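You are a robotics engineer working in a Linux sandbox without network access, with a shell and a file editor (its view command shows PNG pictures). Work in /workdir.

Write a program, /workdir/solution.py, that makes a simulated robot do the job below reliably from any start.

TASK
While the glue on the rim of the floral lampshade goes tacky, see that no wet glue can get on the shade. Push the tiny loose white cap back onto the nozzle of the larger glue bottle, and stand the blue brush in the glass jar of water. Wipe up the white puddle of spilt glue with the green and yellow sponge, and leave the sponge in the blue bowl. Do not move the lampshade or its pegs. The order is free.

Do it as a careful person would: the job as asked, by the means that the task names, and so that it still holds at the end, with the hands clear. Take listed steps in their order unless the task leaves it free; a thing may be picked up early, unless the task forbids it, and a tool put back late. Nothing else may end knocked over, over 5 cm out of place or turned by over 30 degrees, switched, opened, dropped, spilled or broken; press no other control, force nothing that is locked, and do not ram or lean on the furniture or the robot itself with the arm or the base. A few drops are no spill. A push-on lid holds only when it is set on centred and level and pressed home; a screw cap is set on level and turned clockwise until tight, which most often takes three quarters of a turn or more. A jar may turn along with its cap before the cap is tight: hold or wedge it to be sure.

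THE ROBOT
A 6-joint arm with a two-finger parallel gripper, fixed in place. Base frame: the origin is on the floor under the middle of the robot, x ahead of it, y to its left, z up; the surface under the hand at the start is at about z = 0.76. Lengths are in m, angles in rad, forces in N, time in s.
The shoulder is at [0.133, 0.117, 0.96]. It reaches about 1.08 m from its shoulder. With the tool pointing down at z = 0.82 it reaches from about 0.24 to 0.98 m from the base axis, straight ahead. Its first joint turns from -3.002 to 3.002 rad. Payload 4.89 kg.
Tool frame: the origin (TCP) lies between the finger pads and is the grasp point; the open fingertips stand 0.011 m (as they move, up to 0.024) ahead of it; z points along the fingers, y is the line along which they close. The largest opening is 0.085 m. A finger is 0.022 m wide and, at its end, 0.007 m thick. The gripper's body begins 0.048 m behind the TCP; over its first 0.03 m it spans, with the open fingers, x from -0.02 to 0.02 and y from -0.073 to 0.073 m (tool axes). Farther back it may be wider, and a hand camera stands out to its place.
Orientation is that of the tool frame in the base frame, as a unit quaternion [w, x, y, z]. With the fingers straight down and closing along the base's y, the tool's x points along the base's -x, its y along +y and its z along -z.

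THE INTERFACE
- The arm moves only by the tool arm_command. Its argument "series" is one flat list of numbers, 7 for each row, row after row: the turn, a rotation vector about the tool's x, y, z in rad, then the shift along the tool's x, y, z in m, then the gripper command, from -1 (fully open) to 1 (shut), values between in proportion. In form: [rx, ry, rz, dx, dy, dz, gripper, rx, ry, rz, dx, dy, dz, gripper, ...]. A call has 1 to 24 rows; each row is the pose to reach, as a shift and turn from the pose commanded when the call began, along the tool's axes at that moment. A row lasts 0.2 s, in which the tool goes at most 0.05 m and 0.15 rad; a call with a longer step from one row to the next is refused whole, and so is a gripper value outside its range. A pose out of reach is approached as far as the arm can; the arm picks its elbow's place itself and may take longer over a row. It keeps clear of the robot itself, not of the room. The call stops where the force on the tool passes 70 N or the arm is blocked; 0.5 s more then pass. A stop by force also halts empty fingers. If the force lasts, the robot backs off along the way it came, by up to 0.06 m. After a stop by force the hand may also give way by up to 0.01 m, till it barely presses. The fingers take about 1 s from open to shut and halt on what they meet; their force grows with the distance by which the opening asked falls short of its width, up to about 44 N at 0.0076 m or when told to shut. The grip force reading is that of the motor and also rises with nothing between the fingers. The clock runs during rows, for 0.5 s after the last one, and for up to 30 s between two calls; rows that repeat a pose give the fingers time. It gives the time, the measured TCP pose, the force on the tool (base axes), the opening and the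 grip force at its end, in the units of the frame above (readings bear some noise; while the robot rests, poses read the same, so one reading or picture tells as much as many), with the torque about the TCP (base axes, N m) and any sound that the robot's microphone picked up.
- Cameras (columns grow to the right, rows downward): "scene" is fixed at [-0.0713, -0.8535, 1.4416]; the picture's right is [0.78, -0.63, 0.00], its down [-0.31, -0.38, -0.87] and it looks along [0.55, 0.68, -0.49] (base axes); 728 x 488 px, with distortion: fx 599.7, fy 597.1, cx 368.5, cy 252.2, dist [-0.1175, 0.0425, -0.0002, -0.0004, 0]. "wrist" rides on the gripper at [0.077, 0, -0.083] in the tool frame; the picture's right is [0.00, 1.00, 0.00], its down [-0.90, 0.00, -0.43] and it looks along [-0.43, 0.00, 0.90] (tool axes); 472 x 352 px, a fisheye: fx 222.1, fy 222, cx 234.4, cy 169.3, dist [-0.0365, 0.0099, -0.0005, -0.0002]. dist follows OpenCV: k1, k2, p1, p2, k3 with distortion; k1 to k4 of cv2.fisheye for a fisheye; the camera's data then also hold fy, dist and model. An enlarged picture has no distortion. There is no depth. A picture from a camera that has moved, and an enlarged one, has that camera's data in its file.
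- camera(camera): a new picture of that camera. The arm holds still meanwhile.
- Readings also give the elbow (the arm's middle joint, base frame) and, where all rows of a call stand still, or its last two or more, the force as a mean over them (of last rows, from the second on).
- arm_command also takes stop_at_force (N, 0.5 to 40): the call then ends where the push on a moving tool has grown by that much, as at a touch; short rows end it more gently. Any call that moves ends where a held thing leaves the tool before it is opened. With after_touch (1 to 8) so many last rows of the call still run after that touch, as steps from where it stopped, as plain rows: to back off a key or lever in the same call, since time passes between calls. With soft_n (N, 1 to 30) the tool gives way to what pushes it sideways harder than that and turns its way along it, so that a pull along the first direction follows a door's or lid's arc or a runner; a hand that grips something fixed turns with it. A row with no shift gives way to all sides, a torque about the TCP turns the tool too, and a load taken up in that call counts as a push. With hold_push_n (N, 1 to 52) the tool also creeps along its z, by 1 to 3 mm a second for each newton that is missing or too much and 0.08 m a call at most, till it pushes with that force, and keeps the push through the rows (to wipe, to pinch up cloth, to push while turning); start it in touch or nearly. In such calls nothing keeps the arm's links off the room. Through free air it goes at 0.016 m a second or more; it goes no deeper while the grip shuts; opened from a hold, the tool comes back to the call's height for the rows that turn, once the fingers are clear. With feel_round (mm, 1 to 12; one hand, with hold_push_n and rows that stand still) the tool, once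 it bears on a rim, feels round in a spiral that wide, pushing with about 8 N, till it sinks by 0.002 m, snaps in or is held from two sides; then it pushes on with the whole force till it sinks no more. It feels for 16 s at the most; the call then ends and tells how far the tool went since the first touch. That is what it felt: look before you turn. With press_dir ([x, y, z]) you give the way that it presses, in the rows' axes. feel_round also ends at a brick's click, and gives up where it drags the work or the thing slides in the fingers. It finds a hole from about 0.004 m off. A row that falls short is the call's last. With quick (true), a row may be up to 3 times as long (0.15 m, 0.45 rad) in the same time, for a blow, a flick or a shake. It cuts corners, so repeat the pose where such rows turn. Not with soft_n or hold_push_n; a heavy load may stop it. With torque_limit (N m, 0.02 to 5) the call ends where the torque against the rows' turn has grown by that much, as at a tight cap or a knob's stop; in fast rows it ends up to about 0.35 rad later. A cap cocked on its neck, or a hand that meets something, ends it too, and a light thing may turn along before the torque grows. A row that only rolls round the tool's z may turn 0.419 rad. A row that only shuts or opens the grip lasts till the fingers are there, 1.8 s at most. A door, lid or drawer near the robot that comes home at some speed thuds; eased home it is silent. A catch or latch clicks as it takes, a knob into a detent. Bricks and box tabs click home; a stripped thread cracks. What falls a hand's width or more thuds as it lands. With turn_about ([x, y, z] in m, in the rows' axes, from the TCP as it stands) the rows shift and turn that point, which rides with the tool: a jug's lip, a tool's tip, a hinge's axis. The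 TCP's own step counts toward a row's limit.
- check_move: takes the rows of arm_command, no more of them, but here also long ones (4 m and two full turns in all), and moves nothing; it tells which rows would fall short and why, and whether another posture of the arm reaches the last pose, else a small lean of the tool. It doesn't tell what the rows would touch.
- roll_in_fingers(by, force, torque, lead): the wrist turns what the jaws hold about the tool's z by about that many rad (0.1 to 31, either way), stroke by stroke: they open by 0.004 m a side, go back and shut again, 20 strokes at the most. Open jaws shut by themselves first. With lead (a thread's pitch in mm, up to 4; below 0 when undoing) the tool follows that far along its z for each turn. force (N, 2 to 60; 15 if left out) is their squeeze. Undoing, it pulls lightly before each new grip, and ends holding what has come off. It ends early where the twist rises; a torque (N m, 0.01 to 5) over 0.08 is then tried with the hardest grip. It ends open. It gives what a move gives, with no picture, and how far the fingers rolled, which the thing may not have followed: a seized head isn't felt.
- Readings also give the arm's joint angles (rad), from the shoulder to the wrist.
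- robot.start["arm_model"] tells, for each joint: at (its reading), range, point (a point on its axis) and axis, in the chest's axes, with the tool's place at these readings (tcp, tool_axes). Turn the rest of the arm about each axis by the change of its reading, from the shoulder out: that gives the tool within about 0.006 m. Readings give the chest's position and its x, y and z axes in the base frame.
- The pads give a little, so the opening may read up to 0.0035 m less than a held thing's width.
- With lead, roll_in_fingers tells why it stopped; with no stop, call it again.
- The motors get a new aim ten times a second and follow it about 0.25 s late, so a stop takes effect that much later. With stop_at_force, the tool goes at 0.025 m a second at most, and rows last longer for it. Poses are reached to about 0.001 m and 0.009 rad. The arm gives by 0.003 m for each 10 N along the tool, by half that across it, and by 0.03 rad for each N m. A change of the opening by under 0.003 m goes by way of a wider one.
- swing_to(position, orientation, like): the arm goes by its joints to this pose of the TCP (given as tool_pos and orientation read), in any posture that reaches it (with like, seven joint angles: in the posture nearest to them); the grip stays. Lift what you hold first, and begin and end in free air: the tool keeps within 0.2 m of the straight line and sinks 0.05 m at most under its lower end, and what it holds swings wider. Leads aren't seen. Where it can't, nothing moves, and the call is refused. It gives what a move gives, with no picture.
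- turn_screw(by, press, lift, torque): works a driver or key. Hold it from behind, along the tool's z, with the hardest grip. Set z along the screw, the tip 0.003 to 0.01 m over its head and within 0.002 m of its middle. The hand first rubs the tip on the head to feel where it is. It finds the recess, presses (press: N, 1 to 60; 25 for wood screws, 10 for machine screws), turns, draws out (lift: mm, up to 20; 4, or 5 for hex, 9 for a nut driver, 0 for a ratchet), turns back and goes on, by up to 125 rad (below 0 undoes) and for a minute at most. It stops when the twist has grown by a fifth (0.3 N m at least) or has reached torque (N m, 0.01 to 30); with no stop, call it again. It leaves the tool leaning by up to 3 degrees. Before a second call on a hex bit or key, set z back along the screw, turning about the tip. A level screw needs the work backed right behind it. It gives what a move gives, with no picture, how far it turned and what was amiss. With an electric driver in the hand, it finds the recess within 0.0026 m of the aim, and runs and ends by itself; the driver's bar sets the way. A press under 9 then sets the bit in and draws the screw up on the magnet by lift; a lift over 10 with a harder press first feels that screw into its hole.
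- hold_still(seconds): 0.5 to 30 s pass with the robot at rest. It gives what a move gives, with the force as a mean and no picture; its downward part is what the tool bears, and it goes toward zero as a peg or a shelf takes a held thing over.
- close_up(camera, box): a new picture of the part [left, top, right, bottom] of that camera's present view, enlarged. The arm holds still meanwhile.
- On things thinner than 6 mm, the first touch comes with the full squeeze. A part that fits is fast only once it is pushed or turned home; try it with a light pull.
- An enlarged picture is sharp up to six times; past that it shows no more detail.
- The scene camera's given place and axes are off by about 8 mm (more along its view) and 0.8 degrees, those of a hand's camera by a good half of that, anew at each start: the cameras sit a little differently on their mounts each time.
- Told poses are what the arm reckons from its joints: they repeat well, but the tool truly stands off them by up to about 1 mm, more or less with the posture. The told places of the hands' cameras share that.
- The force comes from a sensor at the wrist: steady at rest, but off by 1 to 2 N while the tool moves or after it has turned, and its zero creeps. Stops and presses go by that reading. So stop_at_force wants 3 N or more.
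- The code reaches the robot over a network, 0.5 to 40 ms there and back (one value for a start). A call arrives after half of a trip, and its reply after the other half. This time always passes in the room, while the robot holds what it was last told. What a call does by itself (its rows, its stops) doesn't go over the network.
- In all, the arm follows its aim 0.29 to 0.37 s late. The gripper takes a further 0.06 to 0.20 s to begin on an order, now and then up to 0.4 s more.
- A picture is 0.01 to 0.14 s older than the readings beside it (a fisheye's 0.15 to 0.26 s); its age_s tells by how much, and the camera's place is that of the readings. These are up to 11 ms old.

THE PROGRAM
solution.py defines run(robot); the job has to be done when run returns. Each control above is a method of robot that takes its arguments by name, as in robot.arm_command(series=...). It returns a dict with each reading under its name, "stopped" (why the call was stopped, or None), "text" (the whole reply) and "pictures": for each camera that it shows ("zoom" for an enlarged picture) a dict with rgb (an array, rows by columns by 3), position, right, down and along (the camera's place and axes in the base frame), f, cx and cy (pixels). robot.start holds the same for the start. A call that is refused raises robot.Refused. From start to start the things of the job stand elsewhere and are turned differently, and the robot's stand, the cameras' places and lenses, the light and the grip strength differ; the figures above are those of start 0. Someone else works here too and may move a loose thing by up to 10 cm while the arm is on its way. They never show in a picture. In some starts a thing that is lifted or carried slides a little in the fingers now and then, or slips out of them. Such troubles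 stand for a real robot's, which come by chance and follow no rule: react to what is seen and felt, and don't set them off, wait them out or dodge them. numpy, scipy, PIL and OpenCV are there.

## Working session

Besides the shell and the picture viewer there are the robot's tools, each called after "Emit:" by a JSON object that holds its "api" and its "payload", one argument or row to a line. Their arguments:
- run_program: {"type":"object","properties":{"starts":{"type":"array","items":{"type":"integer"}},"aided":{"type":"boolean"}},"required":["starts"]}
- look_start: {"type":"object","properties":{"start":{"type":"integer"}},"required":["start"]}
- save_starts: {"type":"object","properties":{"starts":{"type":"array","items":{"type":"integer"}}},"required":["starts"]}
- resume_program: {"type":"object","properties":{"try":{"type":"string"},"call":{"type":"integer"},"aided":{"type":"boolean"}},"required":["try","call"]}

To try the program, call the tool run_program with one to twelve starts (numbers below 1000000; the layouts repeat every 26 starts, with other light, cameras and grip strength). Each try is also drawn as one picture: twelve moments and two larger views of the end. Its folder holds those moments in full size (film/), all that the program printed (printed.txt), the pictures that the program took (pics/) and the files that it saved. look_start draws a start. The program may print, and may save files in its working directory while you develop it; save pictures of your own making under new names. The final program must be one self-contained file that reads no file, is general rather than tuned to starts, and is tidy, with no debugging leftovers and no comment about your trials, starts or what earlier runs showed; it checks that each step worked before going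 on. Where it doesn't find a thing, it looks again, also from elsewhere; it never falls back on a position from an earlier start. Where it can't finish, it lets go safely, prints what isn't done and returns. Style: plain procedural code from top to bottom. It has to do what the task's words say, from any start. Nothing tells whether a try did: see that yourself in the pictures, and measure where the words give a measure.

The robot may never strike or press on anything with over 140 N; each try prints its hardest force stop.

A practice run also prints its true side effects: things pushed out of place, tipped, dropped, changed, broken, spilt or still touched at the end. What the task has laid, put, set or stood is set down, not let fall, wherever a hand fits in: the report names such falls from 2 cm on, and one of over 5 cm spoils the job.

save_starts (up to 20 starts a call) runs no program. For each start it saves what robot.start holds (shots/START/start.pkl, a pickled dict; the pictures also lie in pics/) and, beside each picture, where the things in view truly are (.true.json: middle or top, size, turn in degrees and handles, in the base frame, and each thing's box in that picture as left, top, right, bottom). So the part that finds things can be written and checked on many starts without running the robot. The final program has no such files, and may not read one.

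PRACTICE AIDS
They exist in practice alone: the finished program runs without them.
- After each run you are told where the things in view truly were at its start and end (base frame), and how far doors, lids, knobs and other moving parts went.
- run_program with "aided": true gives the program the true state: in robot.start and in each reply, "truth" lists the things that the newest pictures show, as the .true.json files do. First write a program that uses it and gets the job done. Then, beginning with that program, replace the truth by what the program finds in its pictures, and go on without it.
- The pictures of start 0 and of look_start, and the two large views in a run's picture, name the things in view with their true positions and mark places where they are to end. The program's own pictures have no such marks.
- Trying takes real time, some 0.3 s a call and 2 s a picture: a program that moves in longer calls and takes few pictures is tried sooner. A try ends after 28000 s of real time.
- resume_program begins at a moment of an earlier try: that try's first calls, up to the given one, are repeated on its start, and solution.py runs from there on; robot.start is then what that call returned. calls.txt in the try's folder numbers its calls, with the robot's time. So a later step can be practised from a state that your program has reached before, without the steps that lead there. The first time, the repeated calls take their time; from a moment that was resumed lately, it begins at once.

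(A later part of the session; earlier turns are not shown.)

View /workdir/runs/050_start437/film.png

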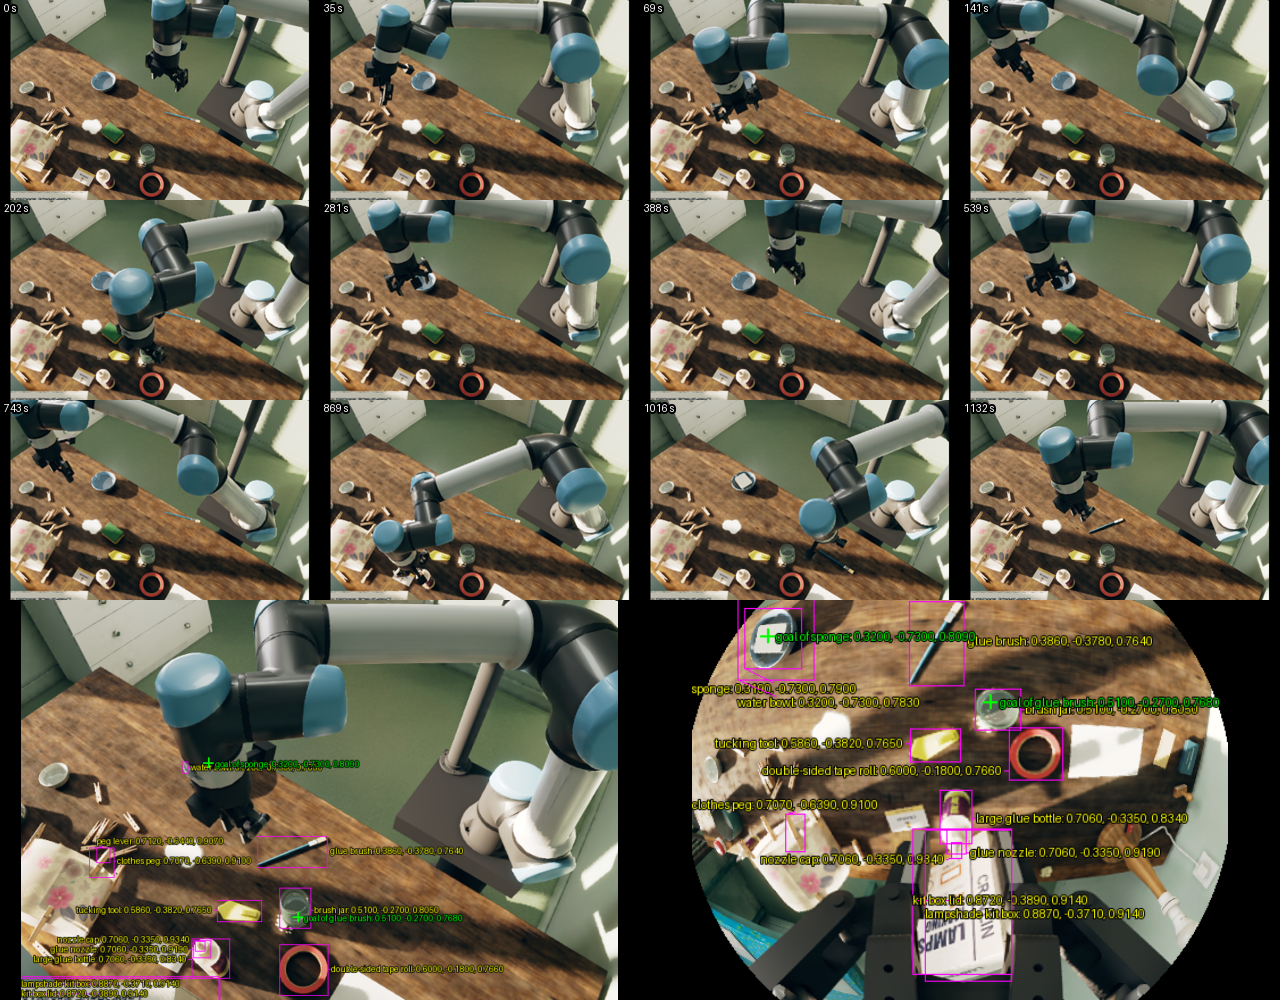

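```bash
cd /workdir && sed -n 245,332p solution.py; sed -n 405,482p solution.py; sed -n 575,650p solution.py
```

```text
# ---------------------------------------------------------------- the hand camera

def camera_pose(pic, mount=None):
    """The camera's true place and axes: the told ones, corrected by how it sits on its mount."""
    mount = state['mount'] if mount is None else mount
    told = np.column_stack([pic['right'], pic['down'], pic['along']])
    return pic['position'] + told @ mount[:3], told @ Rotation.from_rotvec(mount[3:]).as_matrix()


def project(pic, points):
    eye, frame = camera_pose(pic)
    x, y, z = np.moveaxis((np.asarray(points) - eye) @ frame, -1, 0)
    if pic.get('model') == 'fisheye':
        r = np.hypot(x, y) + 1e-12
        angle = np.arctan2(r, z)
        scale = angle * np.polyval([*pic['dist'][::-1], 1], angle * angle) / r
    else:
        scale = 1 / np.maximum(z, 1e-6)
    return np.stack([pic['cx'] + pic['f'] * scale * x, pic['cy'] + pic.get('fy', pic['f']) * scale * y], -1) - 0.5


def rays(pic, pixels, mount=None):
    x, y = (pixels[..., 0] + 0.5 - pic['cx']) / pic['f'], (pixels[..., 1] + 0.5 - pic['cy']) / pic.get('fy', pic['f'])
    z = np.ones_like(x)
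    if pic.get('model') == 'fisheye':
        angle = r = np.hypot(x, y) + 1e-12
        for _ in range(4):
            angle = r / np.polyval([*pic['dist'][::-1], 1], angle * angle)
        z = r / np.tan(angle)
    eye, frame = camera_pose(pic, mount)
    return eye, unit(np.stack([x, y, z], -1) @ frame.T)


def on_table(pic, pixels, mount=None):
    eye, ray = rays(pic, pixels, mount)
    return eye + ray * ((TABLE - eye[2]) / np.minimum(ray[..., 2:], -1e-3))


def clear_view(pic, slack):
    """The pixels that show the room rather than the hand or the lens's black rim."""
    height, width = pic['rgb'].shape[:2]
    eye, ray = rays(pic, np.stack(np.meshgrid(np.arange(1.5, width, 4), np.arange(1.5, height, 4)), -1))
    clear = ray @ pic['along'] > np.cos(1.0)
    for *centre, radius in pic['hand']:
        towards = pic['pose'][:3] + axes(pic['pose']) @ centre - eye
        clear &= ray @ unit(towards) < np.cos(np.arcsin((radius + slack) / np.linalg.norm(towards)))
    return cv2.resize(clear.astype(np.uint8), (width, height), interpolation=cv2.INTER_NEAREST)


def prepare(pic):
    pic['gray'] = cv2.cvtColor(pic['rgb'], cv2.COLOR_RGB2GRAY).astype(np.float32)
    pic['clear'] = clear_view(pic, 0.003 if state['mount'].any() else 0.009)
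    return pic


def photo(robot):
    note(robot.hold_still(seconds=0.5))
    pic = robot.camera(camera='wrist')['pictures']['wrist']
    hand = np.vstack([hand_spheres(state['reply']['grip_width'])[:-2], load_spheres()])
    return prepare(dict(pic, pose=measured()[0], hand=hand))


def enlarge(robot, pic, points, margin):
    """A close-up of the part of the picture that shows these points."""
    pixels = project(pic, np.reshape(points, (-1, 3)))
    size = np.array(pic['rgb'].shape[1::-1])
    border = margin * pic['f'] / np.linalg.norm(np.reshape(points, (-1, 3)).mean(0) - pic['position'])
    half = np.clip(np.ptp(pixels, axis=0).max() / 2 + border, 30, 130)
    middle = np.clip((pixels.min(0) + pixels.max(0)) / 2, half + 1, size - half - 1)
    zoom = robot.close_up(camera='wrist', box=np.r_[middle - half, middle + half].tolist())['pictures']['zoom']
    return prepare(dict(zoom, pose=pic['pose'], hand=pic['hand']))


def grid(area, cell, z=TABLE):
    x, y = np.meshgrid(np.arange(*area[:2], cell), np.arange(*area[2:], cell), indexing='ij')
    return np.stack([x, y, np.full_like(x, z)], -1)


def around(point, reach):
    return point[0] - reach, point[0] + reach, point[1] - reach, point[1] + reach


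def sample(pic, image, points):
    """What the image shows at a 2-D array of points in space, and which of them are in clear view."""
    pixels = project(pic, points).astype(np.float32)
    return cv2.remap(image, pixels, None, cv2.INTER_LINEAR), cv2.remap(pic['clear'], pixels, None, cv2.INTER_NEAREST) > 0




# ---------------------------------------------------------------- finding things by their colour

def balance_colours(pics):
    """Scales the colours so that the wooden table top has its usual brown whatever the light and the camera."""
    table = grid((0.3, 0.9, -0.8, 0.0), 0.008)
    wood = np.concatenate([colour[seen] for colour, seen in (sample(pic, pic['rgb'], table) for pic in pics)])
    state['gain'] = (WOOD / np.median(wood, axis=0)).astype(np.float32)


def tint(pic, name):
    """How strongly each pixel shows a tint: about 0 on wood in sun or shade, and 1 on a thing of that tint."""
    if name not in pic:
        r, g, b = np.moveaxis(cv2.GaussianBlur(pic['rgb'], (0, 0), 0.6) * state['gain'], -1, 0)
        pale, green, unclipped = b - 0.55 * r, g - np.maximum(r, b), pic['rgb'].min(axis=2) < 215
        pic.update(pale=(pale - 5) / 45, white=np.minimum(pale / 45, np.minimum(r, b) / 70 - 1.2) - 0.5,
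                   green=(green - 2) / (0.1 * g + 5), magenta=unclipped * (np.minimum(r, b) - g) / 20,
                   blue=unclipped * np.minimum(b - r + 5, 2 * (b - g) + 20) / 25,
                   gaudy=np.abs(g - 0.55 * r - 0.45 * b) / 50, aqua=(g - r) / 25,
                   glass=unclipped * np.min([(g - r + 8) / 15, (38 - green) / 10, (g - 40) / 25], axis=0))
        pic['foam'] = np.maximum(pic['pale'], pic['gaudy'])
        pic['handle'] = np.minimum(cv2.morphologyEx(pic['aqua'], cv2.MORPH_TOPHAT, np.ones((11, 11))), 2 * pic['aqua'])
    return pic[name]


def top_view(pics, name, cells, share=0.5, least=1):
    """A map of a tint on a level grid: the value that all but this share of the pictures reach, where `least` see it."""
    layers = []
    for pic in pics:
        value, seen = sample(pic, tint(pic, name), cells)
        offset = pic['position'] - cells
        steep = np.linalg.norm(offset[..., :2], axis=-1) < np.maximum(1.3 * offset[..., 2], 0.2)
        layers.append(np.where(seen & steep, np.clip(value, 0, 1), np.nan))
    layers, count = np.sort(layers, axis=0), np.isfinite(layers).sum(0)
    rank = (np.maximum(count - 1, 0) * share).astype(int)
    return np.where(count >= least, np.take_along_axis(layers, rank[None], 0)[0], np.float32(0))


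def round_candidates(pics, name, area):
    """Places where the thing's discs of colour stand out against their surroundings, the likeliest first.

    In a close search for the cap, whatever is known to be something else does not count.
    """
    cell, score = 0.002 if name == 'cap' else 0.004, []
    for colour, height, radius, weight in DISCS[name]:
        cells = grid(area, cell, TABLE + height)
        reach = int((radius + 0.016) / cell)
        far = cell * np.hypot(*np.mgrid[-reach:reach + 1, -reach:reach + 1])
        disc, ring = far < radius, (far > radius + 0.004) & (far < radius + 0.016)
        view = top_view(pics, colour, cells, 0.35)
        if name == 'cap' and area != AREA:
            view[busy_places().query(cells[..., :2], distance_upper_bound=0.01)[0] < 0.004] = 0
        beside = cv2.filter2D(view, -1, ring / ring.sum())
        if name == 'cap':
            beside = (beside + cv2.dilate(view, ring.astype(np.uint8))) / 2
        score.append(weight * (cv2.filter2D(view, -1, disc / disc.sum()) - beside))
    score = np.sum(score, axis=0)
    peaks = np.argwhere((score == ndimage.maximum_filter(score, 9)) & (score > 0.15))
    return sorted(((score[i, j], np.r_[cells[i, j, :2], TABLE]) for i, j in peaks), key=lambda peak: -peak[0])


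def patches(pics, colour, height, area, cell=0.002):
    """The connected patches of a tint at this height: their points, middle, long direction, length and width."""
    cells = grid(area, cell, TABLE + height)
    labels, _ = ndimage.label(top_view(pics, colour, cells) > 0.5, np.ones((3, 3)))
    for label, box in enumerate(ndimage.find_objects(labels), 1):
        points = cells[box][labels[box] == label]
        if len(points) >= 4:
            middle, sides, angle = cv2.minAreaRect(points[:, :2].astype(np.float32))
            yield {'points': points, 'area': len(points) * cell ** 2, 'at': np.r_[middle, TABLE],
                   'yaw': np.radians(angle + 90 * (sides[0] < sides[1])),
                   'length': max(sides) + cell, 'width': min(sides) + cell}


# ---------------------------------------------------------------- measuring round things by their outline

def rings(name, foot, axis=UP):
            thing = fit_loose_cap(views, thing) if name == 'cap' and name in state['last'] else fit_round(views, name, thing, 2)
            yield dict(thing, score=colour * thing['fit'] ** 2)


def spot_sponge(pics, area):
    """The sponge shows its green side. In a close search it may have tumbled and show its foam where the table was bare."""
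    for colour in ['green'] if area == AREA else ['green', 'foam']:
        for patch in patches(pics, colour, 0.032, area):
            misfit = abs(patch['length'] - 0.091) + abs(patch['width'] - 0.062)
            filled = patch['area'] / (patch['length'] * patch['width'])
            likely = colour == 'green' or busy_places(but='sponge').query(patch['at'][:2])[0] > 0.01
            if likely and misfit < 0.035 and filled > 0.75:
                yield {'at': patch['at'], 'axis': heading(patch['yaw']), 'score': -misfit - 0.02 * (colour == 'foam')}


def handle_in_space(pics, area, heights):
    """The middle and the direction of the longest thin blue line that all the pictures show; None if there is none."""
    cells = np.array([grid(area, 0.002, TABLE + height) for height in heights])
    points = cells[np.array([top_view(pics, 'handle', level, 0, 3) for level in cells]) > 0.45]
    best, longest = None, 8
    for a, b in np.random.default_rng(0).choice(points, (300, 2)) if len(points) else ():
        along = (points - a) @ unit(b - a)
        near = np.linalg.norm(points - a - np.outer(along, unit(b - a)), axis=1) < 0.005
        near &= np.abs(along - np.median(along[near])) < 0.09
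        length = len(np.unique(along[near] // 0.005))
        if length > longest:
            best, longest = points[near], length
    return None if best is None else (best.mean(0), np.linalg.eigh(np.cov(best.T))[1][:, 2])


def blue_lines(pics, area):
    """The middles and directions of thin blue lines: flat on the table and, in a close search, also propped up."""
    for patch in patches(pics, 'handle', 0.005, area):
        if 0.06 < patch['length'] < 0.17 and patch['area'] < 0.016 * patch['length']:
            yield patch['points'].mean(0), np.linalg.eigh(np.cov(patch['points'].T))[1][:, 2]
    propped = area != AREA and handle_in_space(pics, area, np.arange(-0.008, 0.18, 0.004))
    if propped and propped[0][2] > TABLE + 0.009:
        yield propped


def spot_brush(pics, area):
    """The blue handle is a thin line; the bristles are at the end where a thin pale stretch carries it on."""
    along, across = np.arange(-0.17, 0.17, 0.002), np.array([-0.003, 0, 0.003, -0.017, 0.017])
    for middle, axis in blue_lines(pics, area):
        for way in (axis, -axis):
            strip = middle + along[:, None, None] * way + across[:, None] * unit(np.cross(UP, way))
            pale, blue = top_view(pics, 'pale', strip), top_view(pics, 'handle', strip)[:, :3].max(1)
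            head = pale[:, :3].max(1) - pale[:, 3:].mean(1) - blue
            fits = [head[i:i + 24].mean() + blue[i + 26:i + 90].mean() for i in range(len(along) - 90)]
            if max(fits) > 1:
                yield {'at': middle + along[np.argmax(fits)] * way, 'axis': way, 'score': max(fits)}


def spot_puddle(pics, area):
    """The puddle is white from all sides and has bare wood round it, like paper, but it has no corners."""
    for patch in patches(pics, 'white', 0.0, area):
        hull = cv2.contourArea(cv2.convexHull(patch['points'][:, :2].astype(np.float32)))
        rounded = 1 - hull / (patch['length'] * patch['width'])
        if 0.002 < patch['area'] < 0.014 and patch['length'] < 2 * patch['width']:
            cells = grid(around(patch['at'], patch['length'] / 2 + 0.03), 0.002)
            far = cKDTree(patch['points']).query(cells)[0]
            flat = top_view(pics, 'white', cells, 0.2)[far < 0.002].mean()
            bare = np.maximum(top_view(pics, 'pale', cells, 0.7), top_view(pics, 'gaudy', cells, 0.7)) < 0.5
            if flat > 0.7 and bare[(far > 0.008) & (far < 0.022)].mean() > 0.65 and rounded > 0.15:
                yield {'at': patch['at'], 'glue': patch['points'], 'score': patch['area'] * rounded * flat}


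def spot(pics, name, area=AREA):
    """Where the pictures suggest that the thing is, the likeliest place first."""
    if name in DISCS:
        found = spot_round(pics, name, area)
    else:
        found = {'sponge': spot_sponge, 'brush': spot_brush, 'puddle': spot_puddle}[name](pics, area)
    return sorted(found, key=lambda thing: -thing['score'])
```

```bash
cd /workdir && cat dev/env.py; cat dev/hooks.py; cat runs/050_start437/pics/004_wrist.json; echo; sed -n 642,912p solution.py
```

```text
"""exec this: loads src parts, gives data(pattern) generator with calibrated pics"""
import glob, pickle, os, time, sys
sys.path.insert(0,'/workdir/dev')
from ld import grid as sheet
for _f in sorted(glob.glob('/workdir/src/*.py')): exec(compile(open(_f).read(),_f,'exec'))
def data(pat, only=None):
    for d in sorted(glob.glob(pat),key=lambda s:int(s.split('start')[-1])):
        s=int(d.split('start')[-1])
        if only and s not in only: continue
        D=pickle.load(open(d+'/data.pkl','rb')); state.clear(); things.clear(); state['held']=None; state['last']={}; state['failed']=[]
        state['arm']=measure_arm(D['start'])
        for p in D['pics']:
            if 'pose' not in p:
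                R=p['R']; p['pose']=np.r_[p['p'],np.arctan2(-R[0,1],R[1,1]),np.arctan2(R[2,0],-R[2,2])]; p['width']=0.085
            if 'hand' not in p: p['hand']=hand_spheres(p['width'])[:-2]
        if 'mount' in D and int(d.split('/')[-1][:3])>16: state['mount']=D['mount']
        elif os.path.exists(d+'/mount2.npy'): state['mount']=np.load(d+'/mount2.npy')
        else:
            state['mount']=np.zeros(6); t=time.time(); e=calibrate([prepare(p) for p in D['pics']]); np.save(d+'/mount2.npy',state['mount'])
            print('calibrated',s,np.round(state['mount']*1000,1),'%.2f'%(e*1000),'%.1fs'%(time.time()-t))
        for p in D['pics']: prepare(p)
        yield s,D
def turbo(v,lo,hi):
    return cv2.applyColorMap(np.clip((v-lo)/(hi-lo)*255,0,255).astype(np.uint8),cv2.COLORMAP_TURBO)[...,::-1].copy()
class Fake:
    class Refused(Exception): pass
    def check_move(s,series): return {}
def world(pat, only=None, fresh=False):
    for d in sorted(glob.glob(pat),key=lambda s:int(s.split('start')[-1])):
        if only and int(d.split('start')[-1]) not in only: continue
        for s,D in data(d):
            pics=D['pics']; balance_colours(pics)
            if os.path.exists(d+'/world.pkl') and not fresh:
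                things.update(pickle.load(open(d+'/world.pkl','rb'))[1])
            else:
                for name in ('bottle','jar','bowl','sponge','brush','cap','puddle'):
                    for g in spot(pics,name)[:1]: things[name]=g
                pickle.dump((None,dict(things)),open(d+'/world.pkl','wb'))
            map_obstacles(pics)
            state.update(pose=np.array([0.5,-0.4,1.1,0,0.]),opening=0.036,reply={'grip_width':0.036}); state['frame']=axes(state['pose'])
            yield s,D


# ======================= development hooks (not part of the final program)
import pickle as _pickle, time as _time, traceback as _tb
_TN = {'bowl': 'water bowl', 'jar': 'brush jar', 'bottle': 'large glue bottle', 'cap': 'nozzle cap', 'sponge': 'sponge', 'brush': 'glue brush'}
_D = {'truth': {}, 'records': [], 'pics': [], 'zooms': [], 'photos': [], 'last': {}, 'inhand': None}
_LOG = open('log.txt', 'w')
def _log(*a):
    print('%6.1f' % state['reply'].get('t', 0), *a, file=_LOG, flush=True)
def _r(v, k=1000): return np.round(np.asarray(v, float) * k, 1).tolist()
def _slim(p): return {k: v for k, v in p.items() if k in ('position', 'right', 'down', 'along', 'f', 'cx', 'cy', 'fy', 'dist', 'model', 'rgb', 'pose', 'hand')}
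class _Robot:
    def __init__(s, r): s._r = r; s.start = r.start; s.Refused = r.Refused; s.n = 0
    def __getattr__(s, n):
        f = getattr(s._r, n)
        def g(**k):
            r = f(**k); s.n += 1
            if n == 'arm_command':
                _log('  #%d rows %d' % (s.n, len(k['series']) // 7), r['tool_pos'], 'F', r['contact_force'], 'w', r['grip_width'], 'gf', r['gripper_force'], (r['stopped'] or '')[:150], r.get('heard') or '', 'q', r.get('joint angles'), 'elbow', r.get('elbow'))
            if n == 'check_move' and 'would fall short' in r: _log('   short', str(r['would fall short'])[:200])
            for t in r.get('truth') or []:
                _D['truth'][t['name']] = t
                if t['name'] == 'peg lever':
                    key = tuple(np.round(np.array(t['pivot']) / 0.02).astype(int)); o = _D.setdefault('pegs', {}).get(key)
                    if o is not None and (abs(o['now'] - t['now']) > 0.5 or np.abs(np.array(o['pivot']) - t['pivot']).max() > 0.0015): _log('    PEG', o['pivot'], o['now'], '->', t['pivot'], t['now'], s.n)
                    _D['pegs'][key] = t
                c = np.array(t['centre']); held = state.get('held')
                if held and _TN[held['name']] == t['name']:
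                    _D['last'].pop(t['name'], None); continue
                if t['name'] in _TN.values() or t['name'] in ('tucking tool', 'double-sided tape roll', 'floral lampshade', 'lampshade kit box'):
                    o = _D['last'].get(t['name'])
                    if o is None or np.linalg.norm(o - c) > 0.0025:
                        if o is not None: _log('    MOVED', t['name'], o.tolist(), '->', t['centre'], 'yaw', t.get('yaw'), 'tilt', t.get('tilt'), 'call', s.n, n)
                        _D['last'][t['name']] = c
            return r
        return g
_print = print
def print(*a, **k):
    _print(*a, **k)
    if not k: _log('!!', *a)
def _err(name):
    t = _D['truth'].get(_TN.get(name)); th = things.get(name)
    if not t or not th: return ''
    mid = th['at'] + (SHAPES[name][-1][0] / 2 * th['axis'] if name in ('cap', 'brush') else 0)
    return 'err %s' % _r((mid - t['centre'])[:3 if name in ('cap', 'brush') else 2])
_fit_round = fit_round
def fit_round(*a, **k):
    r = _fit_round(*a, **k); state['fits'] = (state.get('fits') or []) + [r['fit']]; return r
_enlarge = enlarge
def enlarge(robot, *a, **k):
    z = _enlarge(robot, *a, **k)
    _D['zooms'].append(dict(_slim(z), n=robot.n, truth=dict(_D['truth']), held=state['held'] and dict(state['held']))); return z
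_photo = photo
def photo(robot):
    z = _photo(robot)
    held = state['held']
    if held:
        t = _D['truth'].get(_TN[held['name']]); p, R = measured()
        if t:
            mid = held['at'] + (SHAPES[held['name']][-1][0] / 2 * held['axis'] if held['name'] != 'sponge' else 0.016 * np.array([0, 0, -1]))
            _log('    in hand', held['name'], 'off', _r(R.T @ (np.array(t['centre']) - p[:3]) - mid), 'tilt', t.get('tilt'), 'yaw', t.get('yaw'), 'hand', np.round(np.degrees(p[3:])).tolist(), 'n', robot.n)
    if held and held['name'] == 'cap' and state['pose'][2] > 0.95: _D['photos'].append(dict(_slim(z), n=robot.n, truth=dict(_D['truth']), held=dict(held)))
    elif 'fixed' in state: _D['photos'].append(dict(_slim(z), n=robot.n, truth=dict(_D['truth']), held=held and dict(held)))
    return z
_refine = refine
def refine(zooms, name, *a, **k):
    before = dict(things[name]); state['fits'] = None; t = _time.process_time()
    ok = _refine(zooms, name, *a, **k)
    _log('refine', name, len(zooms), ok, None if state['fits'] is None else np.round(state['fits'], 2), _err(name), 'pose', np.round(state['pose'], 2).tolist(), 'cpu %.1f' % (_time.process_time() - t))
    _D['records'].append(dict(name=name, zooms=[_slim(z) for z in zooms], before=before, after=dict(things[name]), ok=ok, truth=dict(_D['truth']), held=state['held'] and dict(state['held'])))
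    return ok
def _wrap(fn, show=None):
    f = globals()[fn]
    def g(*a, **k):
        t = _time.process_time()
        _log('>', fn, *[x for x in a if isinstance(x, (str, int, float))])
        r = f(*a, **k)
        if show: _log('<', fn, show(r), 'cpu %.1f' % (_time.process_time() - t))
        return r
    g.__name__ = fn; globals()[fn] = g
for _f in ('search', 'measure', 'rub', 'wipe_puddle', 'cap_bottle', 'stand_brush', 'close_on', 'let_go', 'recover', 'leave_sponge', 'press_cap', 'set_aside', 'confirm'): _wrap(_f)
_wrap('brush_has_slid', lambda r: (r, _r(state['held']['at']), _r(state['held']['axis'], 1))); _wrap('glue_left', len); _wrap('sponge_in_bowl', str); _wrap('set_down'); _wrap('brush_in_jar', lambda r: (r, 'brush' in things and _err('brush')))
_wrap('choose', lambda p: '%s gap %s' % (np.round(p, 3).tolist(), ''))
_wrap('calibrate', lambda e: '%s' % (_r(state['mount']),))
_map = map_obstacles
def map_obstacles(pics):
    _map(pics); _D['pics'] = [_slim(p) for p in pics]; _D['truth0'] = dict(_D['truth'])
    _log('things', {n: (round(float(t['score']), 2), _err(n)) for n, t in things.items()})
_run = run
import sys as _sys
_F = []
_follow = follow
def follow(robot, poses, **o):
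    h = state['held']; callers = [_sys._getframe(i).f_code.co_name for i in (1, 2, 3)]
    for f in list(_F):
        if f[0] == 'drop' and h and h['name'] == f[1] and f[2] in callers and (len(poses) > 2 or f[2] == "pinch"):
            _F.remove(f); _follow(robot, poses[:max(1, int(len(poses) * float(f[3])))], **o)
            robot.arm_command(series=[0] * 6 + [1 - 2 * min(state['reply']['grip_width'] + 0.022, WIDE) / WIDE])
            note(robot.arm_command(series=[0] * 6 + [1 - 2 * state['opening'] / WIDE])); _log('FAULT', f, state['pose'], 'slipped', slipped())
            return 'the thing has left the fingers'
        if f[0] == 'place' and h and h['name'] == f[1] and 'travel' in callers:
            _F.remove(f); ref = np.array(_D['truth'][f[2].replace('_', ' ')]['centre']); tgt = np.r_[ref[:2] + (float(f[3]), float(f[4])), TABLE + float(f[5])]
            ps = pose_for(tgt, h['at'] + SHAPES[h['name']][-1][0] / 2 * h['axis'], YAWS, h['tilt'] + float(f[6]))
            travel(robot, choose(robot, ps, rate(ps, hand_spheres(0.03), [], 0) + 5 * np.abs(wrap(YAWS - float(f[7]))), 0))
            robot.arm_command(series=[0] * 6 + [0.0]); robot.hold_still(seconds=1.5); note(robot.arm_command(series=[0] * 6 + [1])); _log('FAULT', f, np.round(state['pose'], 2))
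            return 'the thing has left the fingers'
        if f[0] == 'tumble' and h and h['name'] == 'sponge' and 'travel' in callers and (f[1] == 'early' or 'left' in things['puddle']):
            _F.remove(f); ps = combinations(np.arange(0.40, 0.62, 0.025), np.arange(-0.7, -0.1, 0.025), [TABLE + float(f[3])], YAWS[::2], [float(f[2])])
            room = np.minimum(busy_places().query(ps[:, :2])[0], 0.14)
            travel(robot, choose(robot, ps, rate(ps, tool_spheres(), [], 0) - 100 * room, 0))
            robot.arm_command(series=[0] * 6 + [-1.0]); robot.hold_still(seconds=1.5); note(robot.arm_command(series=[0] * 6 + [1 - 2 * state['opening'] / WIDE])); _log('FAULT', f, np.round(state['pose'], 2))
            return 'the thing has left the fingers'
        if f[0] == 'weak' and o.get('stop_at_force') == 22:
            _F.remove(f); _log('FAULT', f); return 'force'
    return _follow(robot, poses, **o)
_hover = hover_over
def hover_over(robot, name, plan, lift):
    h = state['held']
    for f in list(_F):
        if f[0] == 'moved' and f[1] == name:
            _F.remove(f); things[name] = dict(things[name], at=things[name]['at'] + (float(f[2]), float(f[3]), 0)); _log('FAULT', f)
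        if f[0] == 'slide' and h and f[1] == h['name']:
            _F.remove(f); piv = h['at'] + PINCHED_AT[h['name']][0] * h['axis']; R = Rotation.from_rotvec([0, np.radians(float(f[4])), 0]).as_matrix()
            h['at'], h['axis'] = piv + R @ (h['at'] - piv) + (float(f[2]), 0, float(f[3])), R @ h['axis']; _log('FAULT', f)
    return _hover(robot, name, plan, lift)
def run(robot):
    _F.extend(f.split(',') for f in globals().get('_FAULTS', {}).get(round(float(robot.start['pictures']['scene']['position'][0]), 4), []))
    for f in _F:
        if f[0] == 'skip':
            for n in f[1:]: globals()[n] = (lambda: lambda robot: None)()
    try:
        _run(_Robot(robot))
    except Exception:
        print(_tb.format_exc()[-600:]); _log(_tb.format_exc())
    _pickle.dump(dict(start=robot.start, pics=_D['pics'], truth=_D.get('truth0'), records=_D['records'], zooms=_D['zooms'], photos=_D['photos'], mount=state['mount'], gain=state.get('gain')), open('data.pkl', 'wb'))
{"position": [0.5235, -0.1956, 1.242], "right": [0.0017, 1.0, -0.0002], "down": [0.9015, -0.0015, 0.4326], "along": [0.4326, -0.0009, -0.9015], "f": 222.1, "cx": 234.4, "cy": 169.3, "fy": 222.0, "dist": [-0.0365, 0.0099, -0.0005, -0.0002], "model": "fisheye", "age_s": 0.214}
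def spot(pics, name, area=AREA):
    """Where the pictures suggest that the thing is, the likeliest place first."""
    if name in DISCS:
        found = spot_round(pics, name, area)
    else:
        found = {'sponge': spot_sponge, 'brush': spot_brush, 'puddle': spot_puddle}[name](pics, area)
    return sorted(found, key=lambda thing: -thing['score'])


def surface(name):
    """Points on the thing where it is thought to be."""
    thing = things[name]
    if name == 'puddle':
        return thing['glue']
    if name == 'sponge':
        block = combinations(np.linspace(-0.045, 0.045, 12), np.linspace(-0.03, 0.03, 8), (0.008, 0.02, 0.032))
        return thing['at'] + block @ np.array([thing['axis'], np.cross(UP, thing['axis']), UP])
    shape = rings(name, thing['at'], thing['axis'])
    bands = [np.linspace(a, b, 2 + int(np.abs(b - a).max() / 0.008)) for a, b in zip(shape, shape[1:])]
    return np.concatenate(bands).reshape(-1, 3)


def ferrule_shift(pic, brush):
    """How far along the brush its blue handle begins from where it should; None if no such place shows."""
    along = np.arange(0, 0.1, 0.001)
    strip = brush['at'] + along[:, None, None] * brush['axis'] + np.zeros((1, 2, 3))
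    blue = np.clip(sample(pic, tint(pic, 'aqua'), strip)[0][:, 0], 0, 1)
    steps = [blue[i:i + 20].mean() - blue[i - 20:i].mean() for i in range(20, 80)]
    return along[20 + np.argmax(steps)] - FERRULE if max(steps) > 0.25 else None


def refine(zooms, name):
    """Fits the thing to each close-up of it; keeps the result and says so if the fits are good and agree."""
    thing, places = things[name], []
    if name == 'sponge':
        found = spot(zooms, name, around(thing['at'], 0.1))
        thing.update(*found[:1])
        return bool(found)
    if name == 'cap' and len(zooms) > 1:
        thing = fit_loose_cap(zooms, thing)
    if name == 'brush' and len(zooms) > 1 and surface(name)[:, 2].max() > TABLE + 0.014:
        thing = fit_round(zooms, name, thing, 4, aloft=True)
    for zoom in zooms:
        found = fit_round([zoom], name, thing, 5)
        shift = ferrule_shift(zoom, found) if name == 'brush' else 0
        if found['fit'] < GOOD_FIT[name] or shift is None:
            return False
        places.append(found['at'] + shift * found['axis'])
    if np.linalg.norm(places[0] - places[-1]) > 0.008:
        return False
    things[name].update(at=np.mean(places, axis=0), axis=found['axis'])
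    return True


# ---------------------------------------------------------------- keeping clear

def footprint(name):
    known = surface(name)[:, :2]
    return np.linspace(known, known.mean(0), 8).reshape(-1, 2)


def busy_places(but=None):
    """A search tree of the places on the table where something is known to be."""
    known = [footprint(name) for name in things if name != but]
    return cKDTree(np.vstack([state['fixed'][:, :2], state['clutter'].data[:, :2], *known]))


def apart_from(name, points, gap):
    """The points that do not belong to this thing."""
    beside = cKDTree(footprint(name)).query(points[:, :2])[0] > gap
    return points[beside | (points[:, 2] > surface(name)[:, 2].max() + 0.04)]


def map_obstacles(pics):
    """Keeps what stands on the table apart from the things of the job: tall things as columns, low ones as clutter."""
    points, cells = raised_points(pics), grid(AREA, 0.003, TABLE + 0.008)
    low = cells[np.maximum(top_view(pics, 'pale', cells, 0.2), top_view(pics, 'gaudy', cells, 0.2)) > 0.5]
    for name in things:
        points, low = apart_from(name, points, 0.016), apart_from(name, low, 0.012)
    points = points[cKDTree(points).query(points, 16)[0][:, -1] < 0.014]
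    columns, which = np.unique(np.round(points[:, :2] / 0.006), axis=0, return_inverse=True)
    tops = ndimage.maximum(points[:, 2], which.ravel(), np.arange(len(columns)))
    state['fixed'] = np.array([(*xy * 0.006, z) for xy, top in zip(columns, tops) for z in np.arange(top, TABLE, -0.012)])
    state['clutter'] = cKDTree(low)


def clearance(poses, spheres, skip=(), down=False):
    """The smallest gap round the arm and the tool's spheres at each pose, or -1 where the pose is out of reach.

    With `down`, the fingers and their load are meant to come close to the table.
    """
    links, reached = arm_spheres(poses)
    gaps = np.full(len(poses), -1.0)
    poses, links = poses[reached], links[reached]
    centres = np.concatenate([poses[:, None, :3] + spheres[:, :3] @ np.swapaxes(axes(poses), 1, 2), links], axis=1)
    radii = np.r_[spheres[:, 3], np.full(links.shape[1], 0.058)]
    solid = cKDTree(np.vstack([state['fixed']] + [surface(name) for name in things if name not in ('puddle', *skip)]))
    gap = np.minimum(solid.query(centres, distance_upper_bound=0.09)[0], WALL - centres[..., 1])
    gap = np.minimum(gap - radii, 0.03)
    low = centres[..., 2] < TABLE + 0.05
    soft = np.full(gap.shape, 1.0)
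    soft[low] = state['clutter'].query(centres[low], distance_upper_bound=0.05)[0]
    gap = np.minimum(gap, np.maximum(soft - radii, 0) + 0.01)
    front = down & (np.r_[spheres[:, 2], np.full(links.shape[1], -1)] > -0.03)
    gaps[reached] = np.minimum(gap, centres[..., 2] - radii - TABLE + front).min(axis=1)
    return gaps


def tool_spheres():
    return np.vstack([hand_spheres(max(state['opening'], state['reply']['grip_width'])), load_spheres()])


def route(goal):
    """The shortest clear way to the pose: straight, or up, across and down, if need be by way of the table's middle."""
    start, spheres = state['pose'], tool_spheres()
    ways = [[start, goal]]
    for height in np.arange(max(start[2], goal[2]), 1.3, 0.03):
        first, second = ([np.r_[place, height, pose[3:]] for place in (pose[:2], 0.88 * pose[:2], (pose[:2] + MIDDLE) / 2)]
                         for pose in (start, goal))
        middle = [np.r_[MIDDLE, height, pose[3], 0] for pose in (start, goal)]
        ways += [[start, a, b, goal] for a in first for b in second]
        ways += [[start, a, *middle, second[0], goal] for a in first]
    ends = clearance(np.array([start, goal]), spheres) - 0.003
    for way in sorted(ways, key=lambda way: np.linalg.norm(np.diff(way, axis=0)[:, :3], axis=1).sum()):
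        path = np.concatenate([line(a, b, 0.015, 0.08) for a, b in zip(way, way[1:])])
        away = [np.linalg.norm((path - end) * (1, 1, 0, 0.1, 0.1), axis=1) for end in (start, goal)]
        needed = np.clip(np.minimum(ends[0] + 0.2 * away[0], ends[1] + 0.2 * away[1]), -0.1, 0.024)
        if np.all(clearance(path, spheres) >= needed):
            return np.concatenate([line(a, b) for a, b in zip(way, way[1:])])
    return None


def travel(robot, goal):
    path = route(goal)
    stopped = 'there is no clear way' if path is None else follow(robot, path)
    state['free'] = state['pose'][2]
    if stopped:
        state['failed'].append(goal)
        raise Setback(f'a move ended early: {stopped}')


def rate(poses, spheres, skip, lift):
    """A cost for each pose that the hand is to come down onto from `lift` above: low where there is room."""
    gaps = clearance(poses, spheres, skip, down=True)
    free = gaps > 0.002
    free[free] = clearance(shifted(poses[free], lift * UP), spheres, skip, down=True) > 0.002
    return np.where(free, 200 * (0.025 - np.minimum(gaps, 0.025)), np.inf)


def choose(robot, poses, costs, lift):
    """The cheapest of the poses that the arm can really get to, by way of the place `lift` above it.

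    Where something has gone wrong before, the hand would rather come from another side.
    """
    costs = costs + 0.3 * np.abs(poses[:, 3] - state['pose'][3])
    for failed in state['failed']:
        costs += 2 * np.exp(-wrap(poses[:, 3] - failed[3]) ** 2) * (np.linalg.norm(poses[:, :2] - failed[:2], axis=1) < 0.03)
    for best in np.argsort(costs)[:30]:
        path = route(shifted(poses[best], lift * UP)) if np.isfinite(costs[best]) else None
        if path is not None:
            checked = np.vstack([path[::1 + len(path) // 21], path[-1], poses[best]])
            if 'would fall short' not in robot.check_move(series=rows(checked)):
                return poses[best]
    raise NoRoom('there is no room for the hand')


# ---------------------------------------------------------------- looking

def look_over_table(robot):
    """Takes a pair of pictures at each stop of a round high above the table."""
    pics = []
    for x, y, yaw, tilt in ROUND:
        stop = np.array([x, y, 1.16, yaw, tilt])
        pair = [shifted(stop, side * axes(stop)[:, 1]) for side in (-0.025, 0.025)]
        for pose in sorted(pair, key=lambda pose: np.linalg.norm(pose[:3] - state['pose'][:3])):
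            if 'fixed' not in state:
                move(robot, pose)
            elif clearance(pose[None], tool_spheres())[0] > 0.02:
                travel(robot, pose)
            else:
                continue
            pics.append(photo(robot))
    return pics


def look_at(robot, name, point, distance, earlier=()):
    """Takes a picture of the point from a free place with a clear line of sight, and from a new side."""
    sideways = 0.09 if state['held'] and state['held']['name'] == 'sponge' else 0.04
    offset = np.array([sideways, 0, distance - 0.083])
    poses = pose_for(point, offset, *combinations(YAWS, (0.0, -0.35, -0.7)).T)
    sight = np.c_[np.linspace(EYE, offset, 12)[1:-1], np.full(10, -0.002)]
    costs = rate(poses, np.vstack([tool_spheres(), sight]), [name], 0) + np.abs(poses[:, 4] + 0.35)
    for pic in earlier:
        costs += 3 * np.exp(-wrap(poses[:, 3] - pic['pose'][3]) ** 2)
    travel(robot, choose(robot, poses, costs, 0))
    return photo(robot)


def look_round(robot, name, point, distance, count):
    pics = []
    for _ in range(count):
        pics.append(look_at(robot, name, point, distance, pics))
    return pics


def measure(robot, name):
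    """Looks closely at the thing from two sides; tells whether it is where it was thought to be."""
    points, zooms = surface(name), []
    for _ in range(2):
        try:
            pic = look_at(robot, name, np.r_[points.mean(0)[:2], points[:, 2].max() - 0.02], 0.24, zooms)
        except NoRoom:
            return False
        zooms.append(enlarge(robot, pic, points, 0.025))
    return refine(zooms, name)


def search(robot, name):
    """Looks for a thing round the place where it was last, then all over the table."""
    if name in things:
        state['last'][name] = surface(name).mean(0)
    old, last = things.pop(name, None), state['last'].get(name)
    for area in [AREA] if last is None else [around(last, 0.22), AREA]:
        pics = []
        with suppress(NoRoom):
            pics = look_over_table(robot) if area == AREA else look_round(robot, name, np.r_[last[:2], TABLE + 0.05], 0.36, 3)
        for guess in spot(pics, name, area)[:3] if pics else ():
            things[name] = guess
            if name == 'puddle' or measure(robot, name):
                state['fixed'] = apart_from(name, state['fixed'], 0.016)
                return
            del things[name]
    if old:
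        things[name] = old
    raise Setback(f'the {name} was not found')


def locate(robot, name):
    if name not in things or not measure(robot, name):
        search(robot, name)


def hover_over(robot, name, plan, lift):
    """Hovers `lift` above the planned pose until a fresh look at the thing bears the plan out; gives that pose."""
    if name not in things:
        search(robot, name)
    borne_out = False
    for _ in range(6):
        pose = plan(robot, lift)
        travel(robot, shifted(pose, lift * UP))
        if borne_out:
            return pose
        before = things[name]['at']
        if not refine([enlarge(robot, photo(robot), surface(name), 0.025)], name):
            locate(robot, name)
        borne_out = np.linalg.norm(things[name]['at'] - before) < 0.008
        if borne_out and name == 'bottle' and pose[4] < -0.6:
            things[name]['at'] = before  # a flat look tells the distance poorly
    raise Setback(f'the {name} could not be made out from close by')


def confirm(robot, name, slack):
    """A last look before the fingers close or open: the thing must still be where the hand has come for it."""
    before = dict(things[name])
    found = refine([photo(robot)], name)
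    if not found or np.linalg.norm(things[name]['at'] - before['at']) > slack:
        things[name] = before
        raise Setback(f'the {name} is not where it was')


# ---------------------------------------------------------------- taking and letting go
```

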